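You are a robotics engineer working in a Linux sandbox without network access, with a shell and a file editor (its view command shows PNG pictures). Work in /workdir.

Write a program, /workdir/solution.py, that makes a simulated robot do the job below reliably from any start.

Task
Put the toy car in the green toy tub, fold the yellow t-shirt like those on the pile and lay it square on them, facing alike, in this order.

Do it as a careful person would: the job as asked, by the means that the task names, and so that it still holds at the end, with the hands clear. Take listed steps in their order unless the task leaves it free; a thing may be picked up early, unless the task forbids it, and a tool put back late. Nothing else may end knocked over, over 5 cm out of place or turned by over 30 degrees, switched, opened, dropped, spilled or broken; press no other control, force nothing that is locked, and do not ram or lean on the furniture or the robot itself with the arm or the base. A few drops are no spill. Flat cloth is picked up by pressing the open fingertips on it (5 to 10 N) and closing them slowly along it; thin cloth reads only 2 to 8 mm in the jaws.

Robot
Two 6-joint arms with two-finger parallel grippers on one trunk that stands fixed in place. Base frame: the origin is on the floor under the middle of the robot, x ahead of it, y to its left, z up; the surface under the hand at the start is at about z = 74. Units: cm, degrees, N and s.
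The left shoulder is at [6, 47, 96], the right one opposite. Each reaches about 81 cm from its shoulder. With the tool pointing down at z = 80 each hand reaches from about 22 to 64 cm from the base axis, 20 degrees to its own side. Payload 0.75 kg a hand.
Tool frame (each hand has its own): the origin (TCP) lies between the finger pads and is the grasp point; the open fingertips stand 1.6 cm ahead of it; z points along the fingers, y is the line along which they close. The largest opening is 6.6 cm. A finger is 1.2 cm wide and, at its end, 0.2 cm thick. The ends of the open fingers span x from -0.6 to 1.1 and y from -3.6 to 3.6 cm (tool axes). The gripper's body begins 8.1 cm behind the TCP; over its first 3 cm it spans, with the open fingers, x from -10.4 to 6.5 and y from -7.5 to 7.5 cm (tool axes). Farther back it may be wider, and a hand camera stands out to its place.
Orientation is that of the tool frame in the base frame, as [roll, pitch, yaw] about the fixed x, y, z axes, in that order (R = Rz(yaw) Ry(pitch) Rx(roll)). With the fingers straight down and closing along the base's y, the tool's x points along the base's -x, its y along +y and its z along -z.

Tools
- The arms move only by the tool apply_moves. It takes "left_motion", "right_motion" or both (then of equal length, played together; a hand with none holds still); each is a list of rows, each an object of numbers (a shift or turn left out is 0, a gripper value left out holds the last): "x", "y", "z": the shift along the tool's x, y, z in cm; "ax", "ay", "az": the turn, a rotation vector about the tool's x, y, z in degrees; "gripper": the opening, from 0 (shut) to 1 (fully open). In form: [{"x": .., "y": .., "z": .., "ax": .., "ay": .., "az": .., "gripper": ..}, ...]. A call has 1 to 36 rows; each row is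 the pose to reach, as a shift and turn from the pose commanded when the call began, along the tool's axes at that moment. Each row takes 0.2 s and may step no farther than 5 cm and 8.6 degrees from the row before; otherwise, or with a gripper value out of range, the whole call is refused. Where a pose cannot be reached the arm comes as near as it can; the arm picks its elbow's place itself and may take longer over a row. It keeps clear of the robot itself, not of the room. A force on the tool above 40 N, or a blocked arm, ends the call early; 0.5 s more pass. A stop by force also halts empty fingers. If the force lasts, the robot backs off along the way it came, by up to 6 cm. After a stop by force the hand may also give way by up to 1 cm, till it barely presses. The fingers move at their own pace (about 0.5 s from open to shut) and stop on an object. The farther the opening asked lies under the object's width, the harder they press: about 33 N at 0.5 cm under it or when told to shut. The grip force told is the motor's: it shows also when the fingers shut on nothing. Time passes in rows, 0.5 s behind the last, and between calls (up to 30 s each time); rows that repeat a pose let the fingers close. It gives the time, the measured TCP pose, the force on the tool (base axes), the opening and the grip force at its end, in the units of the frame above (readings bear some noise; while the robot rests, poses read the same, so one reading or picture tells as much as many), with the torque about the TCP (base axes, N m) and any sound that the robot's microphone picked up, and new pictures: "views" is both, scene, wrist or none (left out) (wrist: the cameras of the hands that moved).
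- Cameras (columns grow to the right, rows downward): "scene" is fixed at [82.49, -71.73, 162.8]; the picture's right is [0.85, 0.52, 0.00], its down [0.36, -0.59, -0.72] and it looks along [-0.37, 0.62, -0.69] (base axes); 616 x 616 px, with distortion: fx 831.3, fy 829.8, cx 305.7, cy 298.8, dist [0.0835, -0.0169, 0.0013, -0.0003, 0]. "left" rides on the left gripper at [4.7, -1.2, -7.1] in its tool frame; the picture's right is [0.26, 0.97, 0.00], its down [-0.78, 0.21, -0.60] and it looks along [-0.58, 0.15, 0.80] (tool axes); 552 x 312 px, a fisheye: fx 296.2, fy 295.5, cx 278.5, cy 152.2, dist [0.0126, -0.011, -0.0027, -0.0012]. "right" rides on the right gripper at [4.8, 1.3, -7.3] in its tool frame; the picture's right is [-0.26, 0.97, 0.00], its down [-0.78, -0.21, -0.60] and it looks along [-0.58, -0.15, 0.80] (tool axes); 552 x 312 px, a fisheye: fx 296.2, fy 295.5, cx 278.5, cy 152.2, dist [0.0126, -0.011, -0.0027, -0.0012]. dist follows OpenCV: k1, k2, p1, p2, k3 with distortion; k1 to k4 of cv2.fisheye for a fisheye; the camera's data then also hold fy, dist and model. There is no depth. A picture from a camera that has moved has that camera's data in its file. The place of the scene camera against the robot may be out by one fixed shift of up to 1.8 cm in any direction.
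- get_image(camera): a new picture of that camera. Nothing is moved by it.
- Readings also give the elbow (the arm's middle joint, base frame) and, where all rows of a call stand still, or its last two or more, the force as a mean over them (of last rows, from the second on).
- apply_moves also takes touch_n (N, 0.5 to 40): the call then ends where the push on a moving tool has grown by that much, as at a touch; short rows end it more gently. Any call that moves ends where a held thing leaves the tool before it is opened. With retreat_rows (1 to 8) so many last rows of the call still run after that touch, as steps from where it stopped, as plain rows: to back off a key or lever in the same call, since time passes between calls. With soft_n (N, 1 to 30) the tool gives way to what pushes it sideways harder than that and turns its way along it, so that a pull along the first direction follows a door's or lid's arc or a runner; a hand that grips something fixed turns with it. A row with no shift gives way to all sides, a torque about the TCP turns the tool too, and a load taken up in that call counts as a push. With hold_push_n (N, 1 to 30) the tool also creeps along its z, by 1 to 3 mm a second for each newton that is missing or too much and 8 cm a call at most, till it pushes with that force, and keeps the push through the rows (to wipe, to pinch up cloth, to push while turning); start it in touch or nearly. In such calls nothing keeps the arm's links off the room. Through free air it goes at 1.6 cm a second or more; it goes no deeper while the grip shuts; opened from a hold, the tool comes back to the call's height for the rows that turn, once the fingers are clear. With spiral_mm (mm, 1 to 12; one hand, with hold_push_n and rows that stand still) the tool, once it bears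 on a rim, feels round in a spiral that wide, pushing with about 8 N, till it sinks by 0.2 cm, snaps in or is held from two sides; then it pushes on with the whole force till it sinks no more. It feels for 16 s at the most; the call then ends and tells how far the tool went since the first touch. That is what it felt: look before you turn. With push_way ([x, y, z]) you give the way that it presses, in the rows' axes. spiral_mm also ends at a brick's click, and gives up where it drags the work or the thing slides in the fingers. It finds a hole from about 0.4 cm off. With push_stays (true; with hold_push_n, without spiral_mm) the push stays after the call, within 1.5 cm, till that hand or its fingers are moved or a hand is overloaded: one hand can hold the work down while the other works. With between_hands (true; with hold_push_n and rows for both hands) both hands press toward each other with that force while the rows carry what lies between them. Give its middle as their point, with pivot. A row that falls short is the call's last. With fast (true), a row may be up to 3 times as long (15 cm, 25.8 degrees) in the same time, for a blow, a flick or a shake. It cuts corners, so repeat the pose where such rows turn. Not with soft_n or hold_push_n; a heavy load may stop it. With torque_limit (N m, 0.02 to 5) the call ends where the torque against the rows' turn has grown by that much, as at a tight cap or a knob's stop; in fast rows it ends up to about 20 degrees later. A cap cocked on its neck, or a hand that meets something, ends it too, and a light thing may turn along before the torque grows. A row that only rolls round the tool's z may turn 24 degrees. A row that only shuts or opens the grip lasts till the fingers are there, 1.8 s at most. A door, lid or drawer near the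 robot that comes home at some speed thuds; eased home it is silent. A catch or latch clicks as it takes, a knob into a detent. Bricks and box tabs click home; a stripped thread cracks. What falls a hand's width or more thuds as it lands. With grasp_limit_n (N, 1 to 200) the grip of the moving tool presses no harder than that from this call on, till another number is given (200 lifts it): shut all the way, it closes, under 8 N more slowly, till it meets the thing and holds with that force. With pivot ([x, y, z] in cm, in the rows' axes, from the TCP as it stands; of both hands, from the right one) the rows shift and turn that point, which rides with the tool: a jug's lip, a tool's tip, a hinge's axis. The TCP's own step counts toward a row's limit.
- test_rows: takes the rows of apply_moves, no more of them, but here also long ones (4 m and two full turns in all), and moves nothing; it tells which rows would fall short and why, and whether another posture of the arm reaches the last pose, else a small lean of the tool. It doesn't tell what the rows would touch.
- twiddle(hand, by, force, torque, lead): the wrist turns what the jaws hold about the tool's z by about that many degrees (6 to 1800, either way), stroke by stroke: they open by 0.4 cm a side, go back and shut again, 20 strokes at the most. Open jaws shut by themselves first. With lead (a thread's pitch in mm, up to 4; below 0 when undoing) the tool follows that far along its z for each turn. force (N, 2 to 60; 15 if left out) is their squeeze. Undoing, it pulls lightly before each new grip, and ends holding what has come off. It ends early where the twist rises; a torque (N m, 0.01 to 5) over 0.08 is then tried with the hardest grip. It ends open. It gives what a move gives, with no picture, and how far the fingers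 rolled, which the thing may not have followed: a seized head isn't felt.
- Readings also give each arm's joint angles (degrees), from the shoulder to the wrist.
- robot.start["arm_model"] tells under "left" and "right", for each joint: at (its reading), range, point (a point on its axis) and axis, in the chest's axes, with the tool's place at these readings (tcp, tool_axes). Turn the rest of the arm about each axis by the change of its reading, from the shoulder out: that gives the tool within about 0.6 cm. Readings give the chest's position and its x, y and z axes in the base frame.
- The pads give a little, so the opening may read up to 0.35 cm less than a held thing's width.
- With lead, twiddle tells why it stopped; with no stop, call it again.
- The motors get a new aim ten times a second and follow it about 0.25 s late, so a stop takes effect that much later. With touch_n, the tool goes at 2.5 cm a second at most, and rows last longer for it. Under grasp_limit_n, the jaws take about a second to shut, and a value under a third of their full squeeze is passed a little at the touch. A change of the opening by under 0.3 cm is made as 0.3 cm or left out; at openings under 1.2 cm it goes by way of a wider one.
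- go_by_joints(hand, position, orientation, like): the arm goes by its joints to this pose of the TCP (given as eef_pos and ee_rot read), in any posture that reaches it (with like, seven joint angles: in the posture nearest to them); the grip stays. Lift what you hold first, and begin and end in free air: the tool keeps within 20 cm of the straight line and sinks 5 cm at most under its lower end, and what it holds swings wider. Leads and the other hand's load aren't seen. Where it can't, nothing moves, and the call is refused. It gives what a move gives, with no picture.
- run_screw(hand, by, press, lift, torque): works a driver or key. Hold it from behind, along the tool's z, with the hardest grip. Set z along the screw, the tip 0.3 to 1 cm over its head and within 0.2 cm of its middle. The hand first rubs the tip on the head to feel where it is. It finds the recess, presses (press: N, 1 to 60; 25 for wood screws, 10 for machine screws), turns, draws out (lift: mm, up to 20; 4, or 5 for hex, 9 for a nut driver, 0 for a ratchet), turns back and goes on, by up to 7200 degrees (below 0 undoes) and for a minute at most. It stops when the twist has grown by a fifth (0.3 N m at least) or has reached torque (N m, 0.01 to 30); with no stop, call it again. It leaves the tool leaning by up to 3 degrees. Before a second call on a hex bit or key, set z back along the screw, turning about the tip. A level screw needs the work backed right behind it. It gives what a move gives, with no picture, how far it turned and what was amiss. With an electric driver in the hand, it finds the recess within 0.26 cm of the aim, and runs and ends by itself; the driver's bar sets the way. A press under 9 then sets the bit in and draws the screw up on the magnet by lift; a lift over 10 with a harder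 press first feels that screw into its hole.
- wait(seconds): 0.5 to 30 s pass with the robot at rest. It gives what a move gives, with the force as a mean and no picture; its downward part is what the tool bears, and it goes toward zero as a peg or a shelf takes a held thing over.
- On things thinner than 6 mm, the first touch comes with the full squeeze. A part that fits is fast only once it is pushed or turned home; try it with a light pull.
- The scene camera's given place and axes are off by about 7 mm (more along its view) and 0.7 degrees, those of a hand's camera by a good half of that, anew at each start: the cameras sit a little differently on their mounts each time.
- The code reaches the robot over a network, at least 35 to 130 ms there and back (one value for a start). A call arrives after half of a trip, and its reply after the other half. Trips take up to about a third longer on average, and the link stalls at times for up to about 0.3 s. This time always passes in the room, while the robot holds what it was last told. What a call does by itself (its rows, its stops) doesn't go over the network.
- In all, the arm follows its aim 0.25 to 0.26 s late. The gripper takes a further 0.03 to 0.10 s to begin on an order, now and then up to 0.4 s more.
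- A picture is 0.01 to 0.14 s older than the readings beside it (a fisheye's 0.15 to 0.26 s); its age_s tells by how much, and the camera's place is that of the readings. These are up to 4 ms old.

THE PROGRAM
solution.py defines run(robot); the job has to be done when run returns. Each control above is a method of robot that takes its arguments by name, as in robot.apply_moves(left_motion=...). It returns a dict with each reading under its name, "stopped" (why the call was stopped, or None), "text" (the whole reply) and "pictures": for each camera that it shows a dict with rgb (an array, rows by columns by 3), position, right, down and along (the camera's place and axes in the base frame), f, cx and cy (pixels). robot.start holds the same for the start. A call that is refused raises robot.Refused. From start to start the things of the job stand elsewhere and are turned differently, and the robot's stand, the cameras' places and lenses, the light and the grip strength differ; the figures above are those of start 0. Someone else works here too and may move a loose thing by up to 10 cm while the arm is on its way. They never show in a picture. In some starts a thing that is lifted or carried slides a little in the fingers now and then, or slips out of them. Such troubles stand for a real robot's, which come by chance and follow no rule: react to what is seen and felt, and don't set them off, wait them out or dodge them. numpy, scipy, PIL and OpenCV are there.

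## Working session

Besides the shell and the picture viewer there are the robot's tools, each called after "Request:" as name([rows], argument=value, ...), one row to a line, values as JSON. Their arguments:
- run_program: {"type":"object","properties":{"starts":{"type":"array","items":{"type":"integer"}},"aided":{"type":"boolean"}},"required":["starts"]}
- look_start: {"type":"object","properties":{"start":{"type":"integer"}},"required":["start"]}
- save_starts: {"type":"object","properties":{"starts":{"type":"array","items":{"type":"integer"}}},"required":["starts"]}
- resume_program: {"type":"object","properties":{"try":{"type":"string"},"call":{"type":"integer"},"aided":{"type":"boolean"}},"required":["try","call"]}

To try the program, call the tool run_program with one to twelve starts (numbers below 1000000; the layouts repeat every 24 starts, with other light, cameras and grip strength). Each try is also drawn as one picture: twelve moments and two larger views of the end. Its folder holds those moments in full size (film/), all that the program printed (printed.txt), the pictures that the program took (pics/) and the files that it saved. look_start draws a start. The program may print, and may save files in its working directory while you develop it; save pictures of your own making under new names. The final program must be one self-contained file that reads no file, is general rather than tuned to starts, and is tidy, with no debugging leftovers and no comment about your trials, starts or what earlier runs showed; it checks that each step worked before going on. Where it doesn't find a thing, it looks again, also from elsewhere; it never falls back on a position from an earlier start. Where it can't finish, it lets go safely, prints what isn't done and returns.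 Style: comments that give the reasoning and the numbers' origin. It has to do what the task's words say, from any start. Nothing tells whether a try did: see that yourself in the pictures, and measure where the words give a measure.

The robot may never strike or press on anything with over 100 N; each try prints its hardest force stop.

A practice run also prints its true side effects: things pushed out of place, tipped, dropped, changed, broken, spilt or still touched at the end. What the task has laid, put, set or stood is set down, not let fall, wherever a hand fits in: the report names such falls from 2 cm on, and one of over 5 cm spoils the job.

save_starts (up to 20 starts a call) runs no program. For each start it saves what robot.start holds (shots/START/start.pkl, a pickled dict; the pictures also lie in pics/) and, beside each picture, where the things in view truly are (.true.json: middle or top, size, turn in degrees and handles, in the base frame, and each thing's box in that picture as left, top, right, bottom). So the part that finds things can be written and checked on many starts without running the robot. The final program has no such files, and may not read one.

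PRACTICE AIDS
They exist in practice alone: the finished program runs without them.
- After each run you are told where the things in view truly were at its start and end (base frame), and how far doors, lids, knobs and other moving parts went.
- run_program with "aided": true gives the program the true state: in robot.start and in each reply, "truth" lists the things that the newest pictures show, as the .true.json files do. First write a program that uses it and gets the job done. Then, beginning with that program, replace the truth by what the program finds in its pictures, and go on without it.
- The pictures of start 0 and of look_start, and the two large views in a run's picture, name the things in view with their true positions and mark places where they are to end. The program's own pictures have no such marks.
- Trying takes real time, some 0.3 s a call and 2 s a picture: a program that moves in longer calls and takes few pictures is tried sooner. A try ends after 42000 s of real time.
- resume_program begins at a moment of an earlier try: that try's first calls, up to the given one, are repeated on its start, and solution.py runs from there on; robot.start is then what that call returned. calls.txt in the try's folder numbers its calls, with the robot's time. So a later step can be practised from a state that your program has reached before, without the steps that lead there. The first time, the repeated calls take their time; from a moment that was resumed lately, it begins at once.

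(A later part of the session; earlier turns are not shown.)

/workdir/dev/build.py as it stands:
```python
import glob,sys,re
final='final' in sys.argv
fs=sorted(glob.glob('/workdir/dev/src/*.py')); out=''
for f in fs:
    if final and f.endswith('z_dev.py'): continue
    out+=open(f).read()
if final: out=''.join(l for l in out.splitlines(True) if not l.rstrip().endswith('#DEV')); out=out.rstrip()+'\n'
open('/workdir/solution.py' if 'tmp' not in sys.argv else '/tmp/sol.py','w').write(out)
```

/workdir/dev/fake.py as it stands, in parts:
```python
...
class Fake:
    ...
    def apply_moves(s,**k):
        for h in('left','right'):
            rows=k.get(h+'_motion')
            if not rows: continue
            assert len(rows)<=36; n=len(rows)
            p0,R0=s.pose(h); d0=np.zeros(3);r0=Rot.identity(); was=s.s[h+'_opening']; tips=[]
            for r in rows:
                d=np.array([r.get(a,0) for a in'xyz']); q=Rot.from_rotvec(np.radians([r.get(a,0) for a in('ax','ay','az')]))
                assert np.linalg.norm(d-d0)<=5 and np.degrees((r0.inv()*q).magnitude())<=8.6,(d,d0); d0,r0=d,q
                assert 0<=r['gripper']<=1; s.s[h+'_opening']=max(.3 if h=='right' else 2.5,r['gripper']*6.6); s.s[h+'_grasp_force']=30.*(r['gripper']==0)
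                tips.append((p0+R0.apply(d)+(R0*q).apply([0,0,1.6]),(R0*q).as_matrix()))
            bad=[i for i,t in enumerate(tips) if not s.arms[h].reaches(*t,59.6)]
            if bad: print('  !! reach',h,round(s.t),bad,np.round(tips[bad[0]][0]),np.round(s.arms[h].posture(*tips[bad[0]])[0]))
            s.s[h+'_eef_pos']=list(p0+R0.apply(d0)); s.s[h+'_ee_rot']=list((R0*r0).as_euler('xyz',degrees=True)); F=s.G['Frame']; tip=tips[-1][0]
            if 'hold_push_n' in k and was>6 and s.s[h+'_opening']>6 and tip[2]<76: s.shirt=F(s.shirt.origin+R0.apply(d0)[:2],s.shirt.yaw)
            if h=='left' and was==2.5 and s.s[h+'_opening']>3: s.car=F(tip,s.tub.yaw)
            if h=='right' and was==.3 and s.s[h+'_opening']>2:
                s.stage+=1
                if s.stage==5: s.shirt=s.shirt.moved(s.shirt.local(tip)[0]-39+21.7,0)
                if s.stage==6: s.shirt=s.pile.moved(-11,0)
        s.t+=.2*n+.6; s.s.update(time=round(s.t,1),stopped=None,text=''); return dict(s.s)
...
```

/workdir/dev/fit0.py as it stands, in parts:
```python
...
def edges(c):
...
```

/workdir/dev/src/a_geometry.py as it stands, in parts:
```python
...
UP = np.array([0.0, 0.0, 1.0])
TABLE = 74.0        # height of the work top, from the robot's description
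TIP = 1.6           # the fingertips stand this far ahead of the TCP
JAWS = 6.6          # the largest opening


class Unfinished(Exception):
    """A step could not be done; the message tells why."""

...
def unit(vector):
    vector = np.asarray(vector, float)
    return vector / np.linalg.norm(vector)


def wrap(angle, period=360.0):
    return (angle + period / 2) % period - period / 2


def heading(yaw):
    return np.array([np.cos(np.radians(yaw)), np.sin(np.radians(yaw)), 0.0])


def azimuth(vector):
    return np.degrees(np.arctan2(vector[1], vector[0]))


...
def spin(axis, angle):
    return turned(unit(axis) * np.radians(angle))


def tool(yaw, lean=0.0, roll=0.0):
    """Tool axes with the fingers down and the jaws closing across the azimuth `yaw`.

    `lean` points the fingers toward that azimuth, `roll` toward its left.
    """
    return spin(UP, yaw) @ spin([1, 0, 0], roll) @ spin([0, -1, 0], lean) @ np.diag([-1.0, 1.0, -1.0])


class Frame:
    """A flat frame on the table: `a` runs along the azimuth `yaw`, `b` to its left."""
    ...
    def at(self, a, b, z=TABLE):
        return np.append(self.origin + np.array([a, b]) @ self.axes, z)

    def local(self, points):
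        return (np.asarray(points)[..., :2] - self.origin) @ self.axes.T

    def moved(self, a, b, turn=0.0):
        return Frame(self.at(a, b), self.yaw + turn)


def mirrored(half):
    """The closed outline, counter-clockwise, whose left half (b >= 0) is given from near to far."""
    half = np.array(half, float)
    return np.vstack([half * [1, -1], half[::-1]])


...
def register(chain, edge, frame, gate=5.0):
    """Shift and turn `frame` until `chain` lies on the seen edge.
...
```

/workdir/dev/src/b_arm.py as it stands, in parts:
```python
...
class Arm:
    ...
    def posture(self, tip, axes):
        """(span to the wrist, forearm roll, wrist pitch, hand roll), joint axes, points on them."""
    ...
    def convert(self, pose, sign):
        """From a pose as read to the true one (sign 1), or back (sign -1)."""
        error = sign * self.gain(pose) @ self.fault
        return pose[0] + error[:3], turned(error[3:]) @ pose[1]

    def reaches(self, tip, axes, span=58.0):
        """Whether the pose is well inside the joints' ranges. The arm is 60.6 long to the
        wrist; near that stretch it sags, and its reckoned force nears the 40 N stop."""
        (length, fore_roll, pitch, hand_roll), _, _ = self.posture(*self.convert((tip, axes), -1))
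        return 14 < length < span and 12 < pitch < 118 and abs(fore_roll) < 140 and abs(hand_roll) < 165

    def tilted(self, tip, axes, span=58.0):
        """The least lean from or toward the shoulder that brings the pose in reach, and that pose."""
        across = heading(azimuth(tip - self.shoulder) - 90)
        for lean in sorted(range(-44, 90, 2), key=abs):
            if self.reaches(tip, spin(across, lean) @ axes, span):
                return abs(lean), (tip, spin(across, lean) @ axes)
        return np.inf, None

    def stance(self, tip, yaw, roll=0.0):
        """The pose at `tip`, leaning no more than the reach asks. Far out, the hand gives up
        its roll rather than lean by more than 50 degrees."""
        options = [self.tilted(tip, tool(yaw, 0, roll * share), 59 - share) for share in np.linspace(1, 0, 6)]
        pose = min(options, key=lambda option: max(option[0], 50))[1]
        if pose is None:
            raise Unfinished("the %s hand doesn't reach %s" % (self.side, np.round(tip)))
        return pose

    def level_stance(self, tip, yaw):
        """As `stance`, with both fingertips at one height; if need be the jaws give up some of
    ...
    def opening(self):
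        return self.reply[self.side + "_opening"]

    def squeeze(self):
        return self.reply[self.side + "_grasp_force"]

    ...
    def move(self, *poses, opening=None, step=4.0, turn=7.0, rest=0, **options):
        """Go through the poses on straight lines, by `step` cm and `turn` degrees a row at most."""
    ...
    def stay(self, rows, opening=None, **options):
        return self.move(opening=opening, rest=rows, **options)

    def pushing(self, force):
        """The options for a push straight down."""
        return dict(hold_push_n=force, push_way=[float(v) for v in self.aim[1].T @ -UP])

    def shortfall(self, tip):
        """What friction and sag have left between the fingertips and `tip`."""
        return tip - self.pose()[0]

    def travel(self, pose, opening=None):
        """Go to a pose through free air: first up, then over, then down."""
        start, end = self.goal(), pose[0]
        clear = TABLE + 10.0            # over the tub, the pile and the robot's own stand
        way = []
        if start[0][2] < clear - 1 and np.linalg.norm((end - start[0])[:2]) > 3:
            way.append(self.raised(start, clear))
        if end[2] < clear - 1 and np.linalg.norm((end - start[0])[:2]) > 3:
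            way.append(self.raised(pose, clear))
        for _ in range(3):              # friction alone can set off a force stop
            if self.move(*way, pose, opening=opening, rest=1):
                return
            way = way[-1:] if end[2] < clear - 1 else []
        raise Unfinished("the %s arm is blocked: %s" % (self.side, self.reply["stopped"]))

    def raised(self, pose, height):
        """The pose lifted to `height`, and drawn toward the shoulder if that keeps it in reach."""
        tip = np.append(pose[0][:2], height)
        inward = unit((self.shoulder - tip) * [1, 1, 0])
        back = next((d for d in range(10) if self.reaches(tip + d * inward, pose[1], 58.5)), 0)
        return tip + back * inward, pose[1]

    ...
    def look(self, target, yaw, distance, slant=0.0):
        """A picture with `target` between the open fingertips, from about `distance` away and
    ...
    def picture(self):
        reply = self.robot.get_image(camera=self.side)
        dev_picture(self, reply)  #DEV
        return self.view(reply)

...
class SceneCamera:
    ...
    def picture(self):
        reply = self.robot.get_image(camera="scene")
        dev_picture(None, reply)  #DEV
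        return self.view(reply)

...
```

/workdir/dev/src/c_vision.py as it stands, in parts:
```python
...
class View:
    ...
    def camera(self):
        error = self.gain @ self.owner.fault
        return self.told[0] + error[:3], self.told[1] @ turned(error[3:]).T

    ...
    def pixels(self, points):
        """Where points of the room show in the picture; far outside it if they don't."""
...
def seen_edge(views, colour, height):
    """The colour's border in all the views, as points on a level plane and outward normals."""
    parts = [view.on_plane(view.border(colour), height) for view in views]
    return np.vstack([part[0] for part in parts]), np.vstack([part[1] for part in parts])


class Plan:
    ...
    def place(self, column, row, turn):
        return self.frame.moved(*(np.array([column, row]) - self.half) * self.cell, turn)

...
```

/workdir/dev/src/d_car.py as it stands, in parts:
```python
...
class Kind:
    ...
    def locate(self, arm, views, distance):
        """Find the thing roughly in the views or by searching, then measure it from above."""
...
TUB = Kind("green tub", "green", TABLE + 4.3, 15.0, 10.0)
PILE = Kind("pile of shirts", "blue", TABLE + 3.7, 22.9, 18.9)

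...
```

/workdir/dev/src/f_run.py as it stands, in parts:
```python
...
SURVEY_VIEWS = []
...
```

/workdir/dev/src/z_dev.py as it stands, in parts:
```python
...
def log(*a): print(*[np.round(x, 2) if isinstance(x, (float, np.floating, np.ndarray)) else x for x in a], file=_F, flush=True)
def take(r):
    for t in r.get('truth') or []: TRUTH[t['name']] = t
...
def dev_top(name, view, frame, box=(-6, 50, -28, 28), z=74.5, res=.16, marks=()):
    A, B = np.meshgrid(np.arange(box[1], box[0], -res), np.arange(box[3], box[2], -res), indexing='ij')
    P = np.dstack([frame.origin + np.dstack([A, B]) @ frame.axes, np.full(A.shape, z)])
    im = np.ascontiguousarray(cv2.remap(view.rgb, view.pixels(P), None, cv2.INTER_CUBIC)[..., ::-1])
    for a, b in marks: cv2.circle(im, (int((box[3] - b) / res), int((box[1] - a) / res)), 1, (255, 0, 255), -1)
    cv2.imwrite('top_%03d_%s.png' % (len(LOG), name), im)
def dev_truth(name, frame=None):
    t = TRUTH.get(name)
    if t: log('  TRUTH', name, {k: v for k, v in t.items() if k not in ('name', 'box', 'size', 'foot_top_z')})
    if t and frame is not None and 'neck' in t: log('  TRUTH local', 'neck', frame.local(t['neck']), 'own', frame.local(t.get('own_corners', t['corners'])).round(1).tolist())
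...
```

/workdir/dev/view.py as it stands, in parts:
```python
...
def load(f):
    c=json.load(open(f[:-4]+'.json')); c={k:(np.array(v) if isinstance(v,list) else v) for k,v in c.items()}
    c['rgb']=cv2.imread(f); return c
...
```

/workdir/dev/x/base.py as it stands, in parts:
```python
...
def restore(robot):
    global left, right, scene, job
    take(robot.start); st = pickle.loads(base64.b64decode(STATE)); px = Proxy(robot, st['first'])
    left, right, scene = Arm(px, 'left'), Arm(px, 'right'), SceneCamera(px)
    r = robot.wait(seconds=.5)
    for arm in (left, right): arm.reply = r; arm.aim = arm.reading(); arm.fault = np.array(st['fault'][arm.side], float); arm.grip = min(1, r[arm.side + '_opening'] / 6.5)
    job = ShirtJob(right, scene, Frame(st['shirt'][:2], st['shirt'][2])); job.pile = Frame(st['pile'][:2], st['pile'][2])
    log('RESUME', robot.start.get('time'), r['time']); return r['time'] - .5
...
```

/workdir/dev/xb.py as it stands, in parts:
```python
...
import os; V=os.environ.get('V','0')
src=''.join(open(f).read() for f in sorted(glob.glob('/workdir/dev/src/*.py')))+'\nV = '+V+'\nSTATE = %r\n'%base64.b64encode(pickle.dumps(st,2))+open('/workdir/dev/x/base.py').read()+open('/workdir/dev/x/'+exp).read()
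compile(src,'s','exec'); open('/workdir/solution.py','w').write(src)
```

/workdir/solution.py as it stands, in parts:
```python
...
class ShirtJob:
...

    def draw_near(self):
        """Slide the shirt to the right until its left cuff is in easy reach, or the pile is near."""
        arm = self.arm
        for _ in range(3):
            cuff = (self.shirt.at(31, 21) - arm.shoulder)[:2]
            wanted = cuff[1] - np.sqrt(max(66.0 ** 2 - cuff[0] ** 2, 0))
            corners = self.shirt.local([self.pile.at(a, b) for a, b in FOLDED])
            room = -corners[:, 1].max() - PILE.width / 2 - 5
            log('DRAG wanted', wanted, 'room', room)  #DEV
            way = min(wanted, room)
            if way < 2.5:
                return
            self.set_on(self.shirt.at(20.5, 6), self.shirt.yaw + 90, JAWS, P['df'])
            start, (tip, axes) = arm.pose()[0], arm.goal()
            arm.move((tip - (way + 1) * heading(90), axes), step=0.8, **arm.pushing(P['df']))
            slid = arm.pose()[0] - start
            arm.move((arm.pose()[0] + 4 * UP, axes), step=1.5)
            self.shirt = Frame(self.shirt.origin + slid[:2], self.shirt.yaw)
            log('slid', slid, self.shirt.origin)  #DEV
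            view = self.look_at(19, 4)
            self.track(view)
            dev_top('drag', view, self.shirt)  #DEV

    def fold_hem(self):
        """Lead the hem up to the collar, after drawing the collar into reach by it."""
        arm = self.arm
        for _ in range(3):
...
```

```bash
cd /workdir && cp -r dev/src dev/src_011 && python3 - <<'E'
import re
p='/workdir/dev/src/b_arm.py'; s=open(p).read()
s=s.replace('''        (length, fore_roll, pitch, hand_roll), _, _ = self.posture(*self.convert((tip, axes), -1))
        return 14 < length < span and 12 < pitch < 118 and abs(fore_roll) < 140 and abs(hand_roll) < 165
''','''        (length, fore_roll, pitch, hand_roll), _, _ = self.posture(*self.convert((tip, axes), -1))
        body = tip + BODY @ axes.T
        on_stand = np.any((body[:, 0] < STAND[0]) & (body[:, 2] < STAND[1]))
        return (14 < length < span and 12 < pitch < 118 and abs(fore_roll) < 140 and abs(hand_roll) < 165
                and not on_stand)
''')
s=s.replace('''    def stance(self, tip, yaw, roll=0.0):
        """The pose at `tip`, leaning no more than the reach asks. Far out, the hand gives up
        its roll rather than lean by more than 50 degrees."""
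        options = [self.tilted(tip, tool(yaw, 0, roll * share), 59 - share) for share in np.linspace(1, 0, 6)]
        pose = min(options, key=lambda option: max(option[0], 50))[1]
        if pose is None:
            raise Unfinished("the %s hand doesn't reach %s" % (self.side, np.round(tip)))
        return pose
''','''    def stance(self, tip, yaw, roll=0.0, lean=46):
        """The pose at `tip`, leaning no more than the reach asks. Far out, the hand gives up
        its roll rather than lean by more than `lean` degrees."""
        options = []
        for share in np.linspace(1, 0, 11 if roll else 2):
            options.append(self.tilted(tip, tool(yaw, 0, roll * share), 58.5 - 0.5 * share))
            if options[-1][0] <= lean:
                break
        pose = min(options, key=lambda option: option[0])[1]
        if pose is None:
            raise Unfinished("the %s hand doesn't reach %s" % (self.side, np.round(tip)))
        return pose
''')
s=s.replace('''        start, end = self.goal(), pose[0]
        clear = TABLE + 10.0            # over the tub, the pile and the robot's own stand
        way = []
        if start[0][2] < clear - 1 and np.linalg.norm((end - start[0])[:2]) > 3:
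            way.append(self.raised(start, clear))
        if end[2] < clear - 1 and np.linalg.norm((end - start[0])[:2]) > 3:
            way.append(self.raised(pose, clear))
        for _ in range(3):              # friction alone can set off a force stop
            if self.move(*way, pose, opening=opening, rest=1):
                return
            way = way[-1:] if end[2] < clear - 1 else []
        raise Unfinished("the %s arm is blocked: %s" % (self.side, self.reply["stopped"]))
''','''        clear = TABLE + 10.0            # over the tub, the pile and the robot's own stand
        for _ in range(3):              # friction alone can set off a force stop
            start, way = self.goal(), []
            if np.linalg.norm((pose[0] - start[0])[:2]) > 3 or np.trace(pose[1].T @ start[1]) < 2.5:
                first, last = (self.raised(end, max(clear, end[0][2])) for end in (start, pose))
                way = [first] * int(start[0][2] < clear - 1) + [self.midway(first, last), last]
            if self.move(*way, pose, opening=opening, rest=1):
                return
        raise Unfinished("the %s arm is blocked: %s" % (self.side, self.reply["stopped"]))

    def midway(self, first, last):
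        """The pose between two, with the hand's roll halfway: its joint can't pass 180 degrees."""
        tip, fingers = (first[0] + last[0]) / 2, unit(first[1][:, 2] + last[1][:, 2])
        axes = Rotation.align_vectors([fingers, first[1][:, 1]], [UP, [0, 1, 0]], [1e4, 1])[0].as_matrix()
        rolls = [self.posture(*pose)[0][3] for pose in (first, last, (tip, axes))]
        return tip, axes @ spin(UP, (rolls[0] + rolls[1]) / 2 - rolls[2])
''')
open(p,'w').write(s)
p='/workdir/dev/src/a_geometry.py'; s=open(p).read()
s=s.replace('''JAWS = 6.6          # the largest opening
''','''JAWS = 6.6          # the largest opening
# Corners of the gripper's body in the tool's axes, from the fingertips.
BODY = np.array([(x, y, -8.1 - TIP) for x in (-10.4, 6.5) for y in (-7.5, 7.5)])
STAND = 15.0, 86.0  # the robot's own stand reaches to this x and up to this z, with a margin
''')
open(p,'w').write(s)
p='/workdir/dev/src/c_vision.py'; s=open(p).read()
s=s.replace('TABLE + 3.7, 22.9, 18.9)','TABLE + 3.5, 22.0, 18.0)')
open(p,'w').write(s)
E
cat > dev/src/e_shirt.py <<'E'

# ---------------------------------------------------------------- the shirt

CLOTH = TABLE + 0.25        # top of the flat shirt
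# The flat shirt's outline as measured on it: `a` from the middle of the hem, `b` across.
SHIRT = mirrored([(0, 0), (0, 16.62), (26.4, 16.6), (24.9, 20.5), (34.3, 26.4), (39.85, 16.7),
                  (44.3, 6.3), (45.1, 5.45), (43.8, 2.9), (43.55, 0)])
SLEEVES = {-1: SHIRT[2:6], 1: SHIRT[14:18]}     # by side: -1 is right, 1 is left
COLLAR = SHIRT[6:14]
# The outline of a shirt of the pile, about its middle, with the collar at the far end.
FOLDED = mirrored([(-10.85, 0), (-10.65, 5.5), (-10.1, 7.7), (-9, 8.3), (0, 8.8), (8, 8.95), (9.15, 8.2),
                   (10, 6), (10.85, 5), (10.15, 3), (9.85, 0)])
STATIONS = np.arange(2.0, 41.0, 4.0)            # where along the shirt its side edges are measured


def side_profile(edge, frame, side, stations):
    """How far out the cloth reaches on that side at each station; nan where it isn't seen."""
    points, normals = frame.local(edge[0]), edge[1] @ frame.axes.T
    points = points[(side * normals[:, 1] > 0.4) & (np.abs(points[:, 1]) < 32)]
    groups = [side * points[np.abs(points[:, 0] - a) < 2, 1] for a in stations]
    return np.array([np.percentile(group, 75) if len(group) > 3 else np.nan for group in groups])


def end_of(edge, frame, way, across=(0, 7)):
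    """Where the cloth ends toward `way` (1 far, -1 near) in a band of |b|; nan if it isn't seen."""
    points, normals = frame.local(edge[0]), edge[1] @ frame.axes.T
    band = (np.abs(points[:, 1]) >= across[0]) & (np.abs(points[:, 1]) <= across[1])
    ends = points[(way * normals[:, 0] > 0.5) & band & (np.abs(points[:, 0] - 22) < 45), 0]
    return float(np.median(ends)) if len(ends) > 5 else np.nan


def centred(edge, frame, stations):
    """The frame moved onto the line midway between the two side edges."""
    for _ in range(2):
        middle = (side_profile(edge, frame, 1, stations) - side_profile(edge, frame, -1, stations)) / 2
        seen = np.isfinite(middle)
        if seen.sum() >= 3:
            slope, offset = theilslopes(middle[seen], stations[seen])[:2]
            frame = frame.moved(0, offset, np.degrees(np.arctan(slope)))
    return frame


def enclosing(points, yaw):
    """The smallest rectangle about the points that lies within 40 degrees of `yaw`: the frame
    at its middle, its length and its width."""
    def box(frame):
        low, high = np.percentile(frame.local(points), [0.5, 99.5], axis=0)     # without strays
        return frame.moved(*(low + high) / 2), *(high - low)

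    return min((box(Frame([0, 0], yaw + turn)) for turn in np.arange(-40, 40, 0.5)), key=lambda b: b[1] * b[2])


class ShirtJob:
    """Folds the shirt and lays it on the pile."""

    PINCH = 3.5     # opening for a pinch: under 3 cm the cloth stays flat between the fingertips
    MARGIN = 0.8    # the outer fingertip stands this far inside the edge; both have to be on cloth
    ROLL = 45.0     # the hand rolls over with a flap, so that the pinched end lies down too

    def __init__(self, arm, scene, shirt):
        self.arm, self.scene, self.shirt = arm, scene, shirt
        self.outline = SHIRT        # the part of the outline that still lies as it is known
        self.pile = None

    def run(self):
        self.fold_side(-1)
        self.fold_side(1)
        self.fold_hem()
        self.find_pile()
        self.line_up()
        self.page_turn()
        self.inspect()

    # -- looking

    def find_pile(self):
        """The pile's frame: at its middle, `a` toward the collar."""
        views = [self.scene.picture(), self.arm.picture()]
        frame, view = PILE.locate(self.arm, views + SURVEY_VIEWS, 44)
        edge = seen_edge([view], "blue", PILE.height)
        fits = [register(FOLDED, edge, frame.moved(0, 0, turn), 3.0) for turn in (0, 90, 180, 270)]
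        self.pile = max(fits, key=lambda fit: fit[1])[0]
        log('PILE', self.pile.origin, self.pile.yaw, np.array([fit[1] for fit in fits])); dev_truth('folded blue t-shirt')  #DEV
        dev_top('pile', view, self.pile, (-17, 17, -17, 17), PILE.height, .1, MARKS)  #DEV

    def look_at(self, a, b, distance=50.0):
        return self.arm.look(self.shirt.at(a, b), self.shirt.yaw, distance, 12)

    def track(self, *views):
        """Follow the shirt's sliding. Returns its seen edge."""
        edge = seen_edge(views, "yellow", CLOTH + 0.1)
        self.shirt, share = register(self.outline, edge, self.shirt)
        log('TRACK', self.shirt.origin, self.shirt.yaw, share); dev_truth('yellow t-shirt', self.shirt)  #DEV
        return edge

    # -- handling cloth

    def set_on(self, point, yaw, opening, force):
        """Press the open fingertips on the cloth, the jaws closing across the azimuth `yaw`."""
        arm = self.arm
        tip, axes = arm.level_stance(point + 0.4 * UP, yaw)
        arm.travel(arm.raised((tip, axes), tip[2] + 4), opening=opening)
        arm.move((tip + 0.3 * UP, axes), step=2, rest=1)
        aim = tip + 0.3 * UP + arm.shortfall(tip) * [1, 1, 0]
        # The push builds up with a time constant of about a second, and not while the jaws shut.
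        arm.move((aim, axes), rest=9, **arm.pushing(force))

    def holds(self):
        """Two plies of cloth read 0.2 in the jaws, empty jaws 0."""
        return self.arm.opening() > 0.08

    def pinch(self, point, yaw, opening=PINCH, force=6):
        """Pinch up a ridge of cloth. Returns where the fingertips stood, or None after a miss."""
        arm = self.arm
        self.set_on(point, yaw, opening, force)
        if not arm.stay(6, opening=0, grasp_limit_n=30, **arm.pushing(force)):
            arm.stay(4)             # the rising ridge can be taken for a lost grip, which ends the call
        tip, axes = arm.pose()[0], arm.goal()[1]
        arm.move((np.append(arm.goal()[0][:2], tip[2] + 1.5), axes), step=1)
        for _ in range(2):          # jaws that dragged on the table stop short: shut them anew
            if arm.squeeze() < 15:
                arm.stay(1, opening=0.55)
                arm.stay(2, opening=0)
        log('PINCH off', tip - point, arm.opening(), arm.squeeze())  #DEV
        return tip if self.holds() else None

    def lead(self, poses, step=2.0, turn=7.0):
        """Lead the held cloth through the poses. Returns whether it is still held."""
        for _ in range(3):
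            if self.arm.move(*poses, step=step, turn=turn) or not self.holds():
                break
            here = self.arm.pose()[0]
            nearest = int(np.argmin([np.linalg.norm(tip - here) for tip, _ in poses]))
            poses = poses[min(nearest + 1, len(poses) - 1):]
        return self.holds()

    def let_go(self, comb=None, opening=3.0):
        """Open, and draw the fingers off along their length."""
        arm = self.arm
        arm.stay(3, opening=opening)
        tip, axes = arm.goal()
        if comb is not None:
            tip = tip + comb
        way = [arm.tilted(point, axes, 58.5)[1] for point in (tip, tip - 4 * axes[:, 2], tip - 4 * axes[:, 2] + 4 * UP)]
        arm.move(*[pose for pose in way if pose], step=2)

    def turn_over(self, start, end, height, yaws, roll):
        """The poses of an arch from `start` to `end`, along which the hand yaws and rolls."""
        return [self.arm.stance(start + (end - start) * t + UP * height * min(1, 1.15 * np.sin(np.pi * t)),
                                yaws[0] + (yaws[1] - yaws[0]) * t, roll * min(1, 1.3 * t))
                for t in np.linspace(0, 1, 13)[2:]]

    # -- folding

    def fold_side(self, side):
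        """Turn the hem's corner over, then lead the sleeve across, which takes the side along."""
        self.turn_corner(side)
        self.outline = SHIRT[6:] if side < 0 else np.vstack([self.right_fold, COLLAR])
        self.turn_sleeve(side)
        view = self.look_at(19, 4 if side < 0 else 0)
        edge = self.track(view)
        profile = side_profile(edge, self.shirt, side, STATIONS)
        log('PROFILE', side, profile.round(1).tolist()); dev_top('side%d' % side, view, self.shirt)  #DEV
        if side < 0:
            seen = np.isfinite(profile)
            self.right_fold = np.vstack([(0, 0), (0, 1 - profile[seen][0]), np.c_[STATIONS, -profile][seen]])
            self.outline = np.vstack([self.right_fold, SHIRT[6:]])

    def turn_corner(self, side):
        shirt, width = self.shirt, P['cw', side]
        for _ in range(3):
            start = self.pinch(shirt.at(P['ca', side], side * (SHIRT[-2, 1] - self.MARGIN - width / 2)), shirt.yaw, width)
            if start is not None:
                break
        else:
            raise Unfinished("the hem's corner could not be pinched")
        end = shirt.at(P['ca', side] + P['cd', side], side * (P['cb', side] + width - 3.5), TABLE + 2)
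        self.lead(self.turn_over(start, end, P['ch', side], (shirt.yaw, shirt.yaw), side * self.ROLL), step=1.5)
        self.let_go()

    def turn_sleeve(self, side):
        for _ in range(3):
            views = self.look_at(19, 4 if side < 0 else 0), self.look_at(32, side * 15, 38)
            edge = self.track(*views)
            sleeve, share = register(SLEEVES[side], edge, self.shirt)
            log('SLEEVE', self.shirt.local(sleeve.at(30, side * 23)), sleeve.yaw - self.shirt.yaw, share, 'prof', side_profile(edge, self.shirt, side, STATIONS[:6]).round(1).tolist()); dev_top('corner%d' % side, views[0], self.shirt)  #DEV
            low, high = np.abs(SHIRT[3:5])
            for along in np.arange(0.8, 0.35, -0.05):       # nearer the armpit if the arm is too short
                cuff = Frame(low + along * (high - low), azimuth(high - low))
                grasp, inner = cuff.at(0, -self.MARGIN - self.PINCH / 2), cuff.at(0, -self.MARGIN - self.PINCH)
                point = sleeve.at(grasp[0], side * grasp[1])
                if np.linalg.norm((point - self.arm.shoulder)[:2]) < 70:
                    break
            log('ALONG', along, np.linalg.norm((point - self.arm.shoulder)[:2]))  #DEV
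            start = self.pinch(point, sleeve.yaw + side * cuff.yaw)
            if start is not None:
                break
        else:
            raise Unfinished("the sleeve could not be pinched")
        end = self.shirt.at(inner[0] + P['da', side], side * (2 * P['bf', side] - inner[1]), TABLE + 2.2)
        yaws = self.shirt.yaw + side * cuff.yaw * np.array([1, -1])
        self.lead(self.turn_over(start, end, P['hk', side] * np.linalg.norm(end - start) / 2, yaws, side * self.ROLL))
        self.let_go()

    def fold_hem(self):
        """Lead the hem up to the collar, after drawing the collar into reach by it."""
        arm = self.arm
        for _ in range(3):
            view = self.look_at(17, 0)
            edge = seen_edge([view], "yellow", CLOTH + 0.2)
            strip = centred(edge, self.shirt, STATIONS)
            self.shirt = strip = strip.moved(end_of(edge, strip, -1, (0, 4)), 0)
            neck = end_of(edge, strip, 1, (0, 3))
            log('STRIP', strip.origin, strip.yaw, 'neck', neck, 'width', (side_profile(edge, strip, 1, STATIONS) + side_profile(edge, strip, -1, STATIONS)).round(1).tolist()); dev_top('strip', view, strip); dev_truth('yellow t-shirt', strip)  #DEV
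            start = self.pinch(strip.at(P['ha'], 0), strip.yaw + 90, P['hw'], 7)
            if start is not None:
                break
        else:
            raise Unfinished("the hem could not be pinched")
        goal, yaw = neck - P['hd'], strip.yaw + 90
        pull = np.linalg.norm((strip.at(goal, 0) - arm.shoulder)[:2]) - P['hp']
        pull = float(np.clip(min(pull, start[0] - 24, 14), 0, None))
        log('PULL', pull)  #DEV
        if pull > 1:
            self.lead([arm.stance(start + 2 * UP - d * strip.ahead, yaw) for d in (0, pull)], step=1.5)
            start, strip = start - pull * strip.ahead, strip.moved(-pull, 0)
        end = strip.at(goal, 0, TABLE + 3)
        length, height = np.linalg.norm(end - start), P['hh']
        self.lead([arm.stance(start + (end - start) * t + UP * min(height, 1.15 * height * np.sin(np.pi * t), 1.3 * t * length),
                              yaw, P['hr'] * min(1, 5 * t), 90) for t in np.linspace(0, 1, 17)[1:]], step=1.5)
        self.let_go()
        self.shirt = strip.moved(32, 0)

    def measure_packet(self, height, name='packet'):
        """Find the folded shirt: its frame then lies at its middle. Returns its length and width."""
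        view = self.arm.look(self.shirt.at(0, 0, height), self.shirt.yaw, 44, 5)
        self.shirt, length, width = enclosing(seen_edge([view], "yellow", height)[0], self.shirt.yaw)
        log('PACKET', self.shirt.origin, self.shirt.yaw, 'size', length, width); dev_truth('yellow t-shirt', self.shirt)  #DEV
        dev_top(name, view, self.shirt, (-18, 18, -18, 18), height, .1)  #DEV
        return length, width

    def line_up(self):
        """Slide the packet until it lies beside the pile, like the left page of an open book."""
        arm, wanted = self.arm, self.pile.moved(P['la'], P['D'])
        for tries_left in (3, 2, 1, 0):
            self.size = self.measure_packet(TABLE + 1, 'packet' if tries_left == 3 else 'lined')
            packet = self.shirt
            shift, turn = wanted.origin - packet.origin, wrap(wanted.yaw - packet.yaw)
            log('LINE', wanted.local(packet.origin), -turn)  #DEV
            if not tries_left or (np.all(np.abs(wanted.local(packet.origin)) < [0.8, 2.0]) and abs(turn) < 3):
                return
            touch = P['ta']
            self.set_on(packet.at(touch, 0, TABLE + 1.2), packet.yaw, JAWS, P['df'])
            slack = arm.goal()[0] - packet.at(touch, 0)
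            frames = [Frame(packet.origin + shift * t, packet.yaw + turn * t) for t in np.linspace(0, 1, 5)[1:]]
            way = [arm.level_stance(frame.at(touch, 0) + slack, frame.yaw) for frame in frames]
            arm.move(*way, step=1.2, turn=3, rest=1, **arm.pushing(P['df']))
            way = way[-1][0] + arm.shortfall(wanted.at(touch, 0)) * [1, 1, 0]
            log('short', arm.shortfall(wanted.at(touch, 0)))  #DEV
            arm.move((np.append(way[:2], arm.goal()[0][2]), arm.goal()[1]), step=0.6, rest=1, **arm.pushing(P['df']))
            arm.move(arm.raised(arm.pose(), TABLE + 7), step=1.5)
            self.shirt = wanted

    def page_turn(self):
        """Bite the packet's left edge and turn it over onto the pile, like a page."""
        arm, packet, pile = self.arm, self.shirt, self.pile
        length, width = self.size
        start = self.pinch(packet.at(P['ga'], width / 2 - P['gb'], TABLE + 1.5), packet.yaw, JAWS, 7)
        if start is None:
            raise Unfinished("the folded shirt could not be pinched")
        a, b = pile.local(start)
        marks = [(b, 3, 0), (b - 4, 8, 30), (b - 12, P['z1'], 55), (6, P['z2'], 55), (-1, P['z3'], 55), (P['be'], P['ze'], 55)]
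        way = [arm.stance(pile.at(a + (P['ga'] + P['ae'] - a) * min(1, k / 3), b, TABLE + z), pile.yaw, roll, 8) for k, (b, z, roll) in enumerate(marks)]
        log('ROLLS', [round(np.degrees(np.arcsin(w[1][:, 2] @ pile.left))) for w in way])  #DEV
        self.lead(way[:3], step=1.5); dev_snap('w', pile.at(0, 16, 81), 19)  #DEV
        self.lead(way[3:5], step=1.5); dev_snap('w', pile.at(0, 6, 81), 19)  #DEV
        self.lead(way[5:], step=1.5); dev_snap('w', pile.at(0, 0, 81), 19)  #DEV
        log('END off', pile.local(arm.pose()[0]), arm.pose()[0][2] - TABLE)  #DEV
        self.let_go(-P['comb'] * pile.left, 4.0)
        self.shirt = pile

    def inspect(self):
        length, width = self.measure_packet(TABLE + 5.2, 'laid')
        corners = self.pile.local([self.shirt.at(a * length / 2, b * width / 2) for a in (-1, 1) for b in (-1, 1)])
        log('RESULT', self.pile.local(self.shirt.origin), wrap(self.shirt.yaw - self.pile.yaw), 'size', length, width, 'corners', (np.abs(corners) - [11, 9]).round(1).tolist()); dev_truth('folded blue t-shirt')  #DEV
        dev_top('end', self.arm.picture(), self.pile, (-18, 18, -18, 18), TABLE + 5.2, .1, MARKS)  #DEV
        dev_side('side', self.arm.look(self.pile.at(0, 0, TABLE + 5), self.pile.yaw - 70, 30, 66), self.pile.at(0, 0, TABLE + 4), 16)  #DEV
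E
python3 - <<'E'
p='/workdir/dev/src/z_dev.py'; s=open(p).read()
s=s[:s.index('P = {}')]+'''def dev_side(name, v, point, radius):
    pos, ax = v.camera(); f = unit(point - pos); rt = unit(np.cross(f, UP)); dn = np.cross(f, rt); u, w = np.meshgrid(*[np.linspace(-radius, radius, 300)] * 2)
    cv2.imwrite('top_%03d_%s.png' % (len(LOG), name), cv2.remap(v.rgb, v.pixels(point + u[..., None] * rt + w[..., None] * dn), None, cv2.INTER_CUBIC)[..., ::-1])
CAMS = []
def dev_snap(name, point, radius):
    for c in CAMS: dev_side(name, c.picture(), point, radius)
MARKS = np.vstack([np.linspace(p, q, 4) for p, q in zip(FOLDED, FOLDED[1:])])
P = dict(ha=2.5, hw=6.6, hd=6.5, hp=50, hh=4, hr=60, la=0., D=26, ta=-4.5, df=4, ga=0., gb=2.3, z1=10, z2=11.5, z3=10, be=-9.5, ze=7.5, ae=0., comb=0)
for s in (-1, 1): P.update({('ca', s): 3., ('cd', s): 0., ('ch', s): 3., ('cw', s): 3.5, ('cb', s): 5., ('da', s): -.5, ('bf', s): 9.6, ('hk', s): .48})
def dev_start(robot):
    take(robot.start); g = np.random.default_rng(int(robot.start['pictures']['scene']['rgb'].sum()) % 100003 + SEED)
    U = lambda a, b: round(float(g.uniform(a, b)), 2); C = lambda *v: v[int(g.integers(len(v)))]
    Q = dev_params(U, C); P.update(Q); log('PARAMS', Q)
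SEED = 0
def dev_params(U, C):
    Q = {}
    return Q
'''
open(p,'w').write(s)
p='/workdir/dev/x/base.py'; s=open(p).read()
s=s[:s.index('MARKS =')]
open(p,'w').write(s)
E
cat > dev/x/p1.py <<'E'

def run(robot):
    restore(robot); log('VARIANT', V); P.update(V); CAMS.append(scene); job.shirt = job.shirt.moved(10.5, 0)
    job.find_pile(); job.line_up(); job.page_turn(); job.inspect()
E
sed -i 's/G\[.FOLDED.\]+\[11.45,0\]\]/G["FOLDED"]]/; s/if s.stage==5: s.shirt=.*/if s.stage==5: s.shirt=s.shirt.moved(s.shirt.local(tip)[0]-36+32,0)/; s/s.pile.moved(-11,0)/s.pile/' dev/fake.py
python3 - <<'E'
p='/workdir/dev/fake.py'; s=open(p).read()
s=s.replace("and tip[2]<76: s.shirt=F(s.shirt.origin+R0.apply(d0)[:2],s.shirt.yaw)","and tip[2]<77:\n                q=(R0*r0*R0.inv()).as_rotvec()[2]; t0=p0+R0.apply([0,0,1.6]); s.shirt=F(tip+Rot.from_rotvec([0,0,q]).apply(np.append(s.shirt.origin,t0[2])-t0),s.shirt.yaw+np.degrees(q))")
open(p,'w').write(s)
E
python3 dev/build.py && time python3 dev/fake.py 2 3 5 14 12 11 0 2>&1 | tail -30; grep -E "NOT|LINE|ROLLS|RESULT|PULL|ALONG" /tmp/fk/log.txt
```

```text
  !! reach right 144 [17, 18] [ 40. -26.  81.] [ 56.  15. 118. -75.]
  !! reach right 154 [20, 21, 22] [ 33. -60. 111.] [ 51.   2. 119.   7.]
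Not done: the right hand doesn't reach [ 42. -79.  75.]
2 t 169 stage 5
  !! reach right 154 [16] [ 39. -25.  81.] [ 56.  18. 118. -72.]
  !! reach right 211 [7, 8, 9] [ 40. -65. 114.] [ 56. -24. 119. -70.]
3 t 221 stage 6
Not done: the right hand doesn't reach [62.  2. 74.]
5 t 112 stage 3
  !! reach right 139 [0, 1] [ 38. -21. 112.] [ 57.   5. 118.  32.]
  !! reach right 153 [18] [ 41. -26.  81.] [ 57.  17. 118. -74.]
  !! reach right 164 [18, 19, 20] [ 41. -59. 111.] [ 55.   1. 118.   6.]
  !! reach right 186 [8, 9, 10] [ 37. -38. 109.] [ 52.   2. 118.   5.]
14 t 219 stage 6
  !! reach right 179 [11, 12, 13, 14, 15, 16, 17] [ 37. -68.  76.] [  38.   -0.   40. -167.]
  !! reach right 199 [3, 4] [ 28. -79.  81.] [ 36. -26.  39. 173.]
12 t 221 stage 6
  !! reach right 66 [8, 9, 10] [ 31. -23. 113.] [ 54.   8. 118.  36.]
  !! reach right 89 [9, 10, 11] [ 31. -23. 113.] [ 54.   8. 118.  36.]
  !! reach right 147 [16] [ 39. -31.  81.] [ 55.  13. 119. -77.]
11 t 214 stage 6
  !! reach right 144 [17, 18] [ 40. -26.  81.] [ 57.  17. 118. -74.]
  !! reach right 177 [11, 12, 13, 14, 15, 16, 17, 18] [ 45. -79.  76.] [  50.   -0.   58. -165.]
  !! reach right 197 [6, 7, 8] [ 38. -92.  83.] [ 51. -35.  59. 172.]
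0 t 233 stage 6
ALONG 0.8 60.37
ALONG 0.55 69.5
PULL 8.56
LINE [  7.49 -68.71] -154.79
LINE [ 0.28 -0.11] 0.5
ROLLS [3, 26, 55, 55, 55, 55]
RESULT [-0.59 -0.12] -1.0 size 21.72 18.03 corners [[0.6, -0.1], [0.3, 0.1], [-0.9, 0.3], [-0.6, -0.3]]
real	0m25.285s
user	0m41.769s
sys	0m2.354s
```

```bash
cd /workdir && python3 dev/fake.py 5 2>&1 | tail -3; grep -E "NOT|TRACK|SLEEVE|CALIB|ALONG" /tmp/fk/log.txt | cut -c1-200; grep -E "TRACK|SLEEVE" runs/011_start5/log.txt | cut -c1-200; python3 - <<'E'
import json,numpy as np
for n in range(24):
    T={}
    for c in('scene','left','right'):
        for t in json.load(open(f'/workdir/shots/{n}/pics/000_{c}.true.json'))['things']: T[t['name']]=t
    t=T['yellow t-shirt']; c=np.array(t['own_corners'])[:,:2]; o=(c[0]+c[1])/2; d=np.array(t['neck'][:2])-o; d/=np.linalg.norm(d); l=np.array([-d[1],d[0]])
    f=lambda a,b: np.linalg.norm(o+a*d+b*l-[6,-47]).round(1)
    print(n,o.round(1),np.degrees(np.arctan2(d[1],d[0])).round(0),'f.8',f(33.8,23.05),'f.4',f(30,20.7),'armpit',f(26,14), T.get('folded blue t-shirt',{}).get('centre'),T.get('folded blue t-shirt',{}).get('yaw'))
E
```

```text
Not done: the right hand doesn't reach [62.  2. 74.]
5 t 112 stage 3
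CALIB [0.2 0.3 0.3 0.3 0.3 0.3 0.3 0.3 0.3] [-0.   0.   0.   0.   0.1 -0.  -0.  -0.   0.   0.   0.   0.  -0.   0.
TRACK [ 34.97 -21.72] 6.84 0.86
SLEEVE [ 30.05 -22.93] 0.08 1.0 prof [16.7, 16.7, 16.6, 16.6, 16.6, 16.6]
ALONG 0.8 65.6
TRACK [ 34.98 -21.74] 7.05 0.68
TRACK [ 35.   -21.71] 7.08 0.95
SLEEVE [29.98 22.84] 0.08 1.0 prof [nan, 16.6, 16.6, 16.6, 16.5, 16.5]
ALONG 0.4 74.83
NOT DONE the right hand doesn't reach [62.  2. 74.]
TRACK [ 34.39 -22.78] 8.02 0.87
SLEEVE [ 29.21 -22.23] -3.27 1.0 prof [13.7, 13.9, 14.6, 15.1, 15.0, 15.3]
TRACK [ 32.74 -22.69] 6.36 0.62
TRACK [ 34.53 -34.93] 5.3 0.32
TRACK [ 34.75 -38.14] 5.93 0.23
TRACK [ 33.6  -35.82] 11.65 0.87
SLEEVE [24.34 20.65] 15.95 1.0 prof [8.3, 8.6, 9.1, 10.0, 12.1, 19.6]
TRACK [ 34.   -35.31] 9.39 0.74
0 [ 30.2 -26.8] 7.0 f.8 72.4 f.4 68.0 armpit 61.0 None None
1 [ 34.2 -21. ] 7.0 f.8 79.2 f.4 74.7 armpit 67.7 None None
2 [ 26.4 -28.2] 9.0 f.8 68.6 f.4 64.1 armpit 57.1 None None
3 [ 25.2 -26.8] 7.0 f.8 68.7 f.4 64.3 armpit 57.1 [44.7, -66.3, 77.1] -72.0
4 [ 30.2 -21.8] 7.0 f.8 75.8 f.4 71.3 armpit 64.2 None None
5 [ 35.2 -21.8] 7.0 f.8 79.5 f.4 75.0 armpit 68.0 None None
6 [ 35.8 -30.9] 7.0 f.8 74.3 f.4 69.9 armpit 63.3 None None
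7 [ 35.2 -21.8] 7.0 f.8 79.5 f.4 75.0 armpit 68.0 None None
8 [ 25.2 -26.8] 7.0 f.8 68.7 f.4 64.3 armpit 57.1 None None
9 [ 27.2 -27.4] 6.0 f.8 69.8 f.4 65.3 armpit 58.3 None None
10 [ 36.9 -27.4] 6.0 f.8 77.3 f.4 72.8 armpit 66.1 None None
11 [ 24.3 -32.6] 6.0 f.8 64.2 f.4 59.7 armpit 52.8 None None
12 [ 25.2 -16.8] 7.0 f.8 75.9 f.4 71.5 armpit 64.1 [40.0, -51.6, 77.1] -111.0
13 [ 25.2 -26.8] 7.0 f.8 68.7 f.4 64.3 armpit 57.1 None None
14 [ 35.  -26.7] 7.0 f.8 76.2 f.4 71.7 armpit 64.9 None None
15 [ 30.2 -21.8] 7.0 f.8 75.8 f.4 71.3 armpit 64.2 None None
16 [ 25.2 -31.8] 7.0 f.8 65.4 f.4 60.9 armpit 54.0 [41.4, -64.3, 77.1] -95.0
17 [ 33.  -28.2] 11.0 f.8 73.5 f.4 69.0 armpit 62.3 None None
18 [ 30.2 -21.8] 7.0 f.8 75.8 f.4 71.3 armpit 64.2 None None
19 [ 31.5 -25.4] 6.0 f.8 74.3 f.4 69.9 armpit 62.9 None None
20 [ 35.2 -21.8] 7.0 f.8 79.5 f.4 75.0 armpit 68.0 None None
21 [ 25.2 -16.8] 7.0 f.8 75.9 f.4 71.5 armpit 64.1 None None
22 [ 30.2 -26.8] 7.0 f.8 72.4 f.4 68.0 armpit 61.0 [49.7, -69.2, 77.1] -77.0
23 [ 24.8 -27.9] 10.0 f.8 67.7 f.4 63.2 armpit 56.2 None None
```

```bash
cd /workdir && python3 - <<'E'
p='/workdir/dev/src/e_shirt.py'; s=open(p).read()
s=s.replace('''        self.fold_side(-1)
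        self.fold_side(1)
        self.fold_hem()
        self.find_pile()
''','''        self.find_pile()
        self.fold_side(-1)
        self.draw_near()
        self.fold_side(1)
        self.fold_hem()
        self.find_pile()
''')
s=s.replace('''        fits = [register(FOLDED, edge, frame.moved(0, 0, turn), 3.0) for turn in (0, 90, 180, 270)]
        self.pile = max(fits, key=lambda fit: fit[1])[0]
        log('PILE', self.pile.origin, self.pile.yaw, np.array([fit[1] for fit in fits])); dev_truth('folded blue t-shirt')  #DEV
''','''        # The collar's end is hollow: its tips stand 0.8 beyond the back of the neck.
        hollow = [end_of(edge, frame, way, (3.5, 6)) - end_of(edge, frame, way, (0, 2.5)) for way in (1, -1)]
        self.pile, share = register(FOLDED, edge, frame.moved(0, 0, 0 if sum(hollow) > 0 else 180), 3.0)
        log('PILE', self.pile.origin, self.pile.yaw, share, np.array(hollow)); dev_truth('folded blue t-shirt')  #DEV
''')
s=s.replace('''    def turn_over(self, start''','''    def slide(self, wanted, touch, turn, force):
        """Press the open fingertips on the point `touch` (a, b, height) of the shirt and slide
        it along the table into the frame `wanted`. The jaws close across its azimuth plus `turn`."""
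        arm, frame = self.arm, self.shirt
        self.set_on(frame.at(*touch), frame.yaw + turn, JAWS, force)
        grip = frame.local(arm.pose()[0])
        slack = arm.goal()[0] - frame.at(*grip)
        shift, swing = wanted.origin - frame.origin, wrap(wanted.yaw - frame.yaw)
        frames = [Frame(frame.origin + shift * t, frame.yaw + swing * t) for t in np.linspace(0, 1, 5)[1:]]
        way = [arm.level_stance(place.at(*grip) + slack, place.yaw + turn) for place in frames]
        arm.move(*way, step=1.2, turn=3, rest=1, **arm.pushing(force))
        tip, axes = arm.goal()
        log('short', arm.shortfall(wanted.at(*grip)))  #DEV
        arm.move((tip + arm.shortfall(wanted.at(*grip)) * [1, 1, 0], axes), step=0.6, rest=1, **arm.pushing(force))
        arm.move(arm.raised((arm.pose()[0], axes), TABLE + 7), step=1.5)
        self.shirt = wanted

    def turn_over(self, start''')
a=s.index('            touch = P[\'ta\']'); b=s.index('    def page_turn')
s=s[:a]+'''            self.slide(wanted, (P['ta'], 0, TABLE + 1.2), 0, P['df'])

'''+s[b:]
s=s.replace('''    def fold_hem(self):''','''    def draw_near(self):
        """Slide the shirt to the right until its left cuff is in reach, or the pile is near.
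        The hand draws at the folded edge, level with the shirt's middle: pushed cloth buckles."""
        for _ in range(2):
            cuff = (self.shirt.at(32, 22) - self.arm.shoulder)[:2]
            needed = cuff[1] - np.sqrt(max(P['reach'] ** 2 - cuff[0] ** 2, 0))
            corners = self.shirt.local([self.pile.at(a, b) for a, b in FOLDED])
            room = -corners[:, 1].max() - PILE.width / 2 - 3.5
            log('DRAG needed', needed, 'room', room)  #DEV
            way = min(needed, room)
            if way < 2.5:
                return
            wanted = Frame(self.shirt.origin - [0, way], self.shirt.yaw)
            if P['dm'] == 'press':
                self.slide(wanted, (21.2, -6.5, CLOTH), 90, P['sf'])
            else:
                start = self.pinch(self.shirt.at(21.2, -6.0), self.shirt.yaw + (90 if P['dm'] == 'along' else 0), 3.5)
                tip, axes = self.arm.goal()
                self.lead([self.arm.stance(tip - (way + 0.5) * heading(90), self.shirt.yaw + (90 if P['dm'] == 'along' else 0))], step=1.2)
                self.let_go()
                self.shirt = wanted
            view = self.look_at(19, 4)
            self.track(view)
            dev_top('drag', view, self.shirt)  #DEV

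    def fold_hem(self):''')
s=s.replace("(point - self.arm.shoulder)[:2]) < 70:","(point - self.arm.shoulder)[:2]) < P['reach'] + 1:")
open(p,'w').write(s)
p='/workdir/dev/src/z_dev.py'; s=open(p).read()
s=s.replace("P = dict(","P = dict(reach=69, dm='press', sf=4, ")
open(p,'w').write(s)
E
python3 dev/build.py && time python3 dev/fake.py 2 5 14 12 11 0 10 22 13 2>&1 | tail -40; grep -E "NOT|LINE|ROLLS|RESULT|PULL|ALONG" /tmp/fk/log.txt
```

```text
  !! reach right 148 [17, 18] [ 40. -26.  81.] [ 56.  15. 118. -75.]
  !! reach right 158 [20, 21, 22] [ 33. -60. 111.] [ 51.   2. 119.   7.]
  !! reach right 204 [8, 9, 10] [ 30. -63. 113.] [ 51.  -7. 118. -26.]
2 t 214 stage 6
  !! reach right 169 [22] [ 46. -34.  81.] [ 57.   8. 118. -83.]
  !! reach right 180 [17, 18, 19] [ 43. -56. 111.] [ 56.   1. 119.   6.]
5 t 233 stage 6
  !! reach right 175 [22] [ 46. -34.  81.] [ 57.   8. 118. -83.]
  !! reach right 186 [18, 19, 20] [ 41. -59. 111.] [ 55.   1. 118.   6.]
  !! reach right 205 [8, 9, 10] [ 37. -38. 109.] [ 52.   2. 118.   5.]
14 t 239 stage 6
  !! reach right 166 [14] [ 37. -22.  81.] [ 56.  22. 118. -68.]
  !! reach right 219 [9, 10, 11] [ 34. -45. 113.] [ 51.   6. 119.  23.]
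12 t 230 stage 6
  !! reach right 70 [8, 9, 10] [ 31. -23. 113.] [ 54.   8. 118.  36.]
  !! reach right 93 [9, 10, 11] [ 31. -23. 113.] [ 54.   8. 118.  36.]
  !! reach right 151 [16] [ 39. -31.  81.] [ 55.  13. 119. -77.]
11 t 218 stage 6
  !! reach right 148 [17, 18] [ 40. -26.  81.] [ 57.  17. 118. -74.]
  !! reach right 203 [8, 9, 10] [ 40. -59. 112.] [ 55.  -0. 119.  -1.]
0 t 213 stage 6
  !! reach right 108 [14, 15, 16] [ 41. -29. 112.] [ 57.   3. 119.  21.]
  !! reach right 168 [16] [ 40. -38.  81.] [ 54.   5. 118. -85.]
10 t 232 stage 6
  !! reach right 76 [8, 9, 10] [ 34. -17. 112.] [ 57.   6. 119.  39.]
  !! reach right 99 [10, 11, 12] [ 34. -17. 112.] [ 57.   6. 118.  40.]
  !! reach right 157 [17, 18] [ 40. -25.  81.] [ 57.  17. 118. -74.]
22 t 222 stage 6
  !! reach right 147 [15, 16] [ 38. -25.  81.] [ 56.  18. 118. -72.]
  !! reach right 204 [9, 10, 11] [ 37. -62. 114.] [ 54. -22. 119. -63.]
13 t 215 stage 6
ALONG 0.8 55.46
ALONG 0.8 68.62
PULL 3.57
LINE [22.38 10.15] -7.5
LINE [0.21 0.04] -0.5
ROLLS [0, 30, 55, 55, 55, 43]
RESULT [-0.02 -0.13] 0.5 size 21.73 18.03 corners [[-0.2, 0.2], [-0.0, -0.2], [-0.1, 0.0], [-0.2, -0.0]]
real	0m42.934s
user	1m12.826s
sys	0m4.420s
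```

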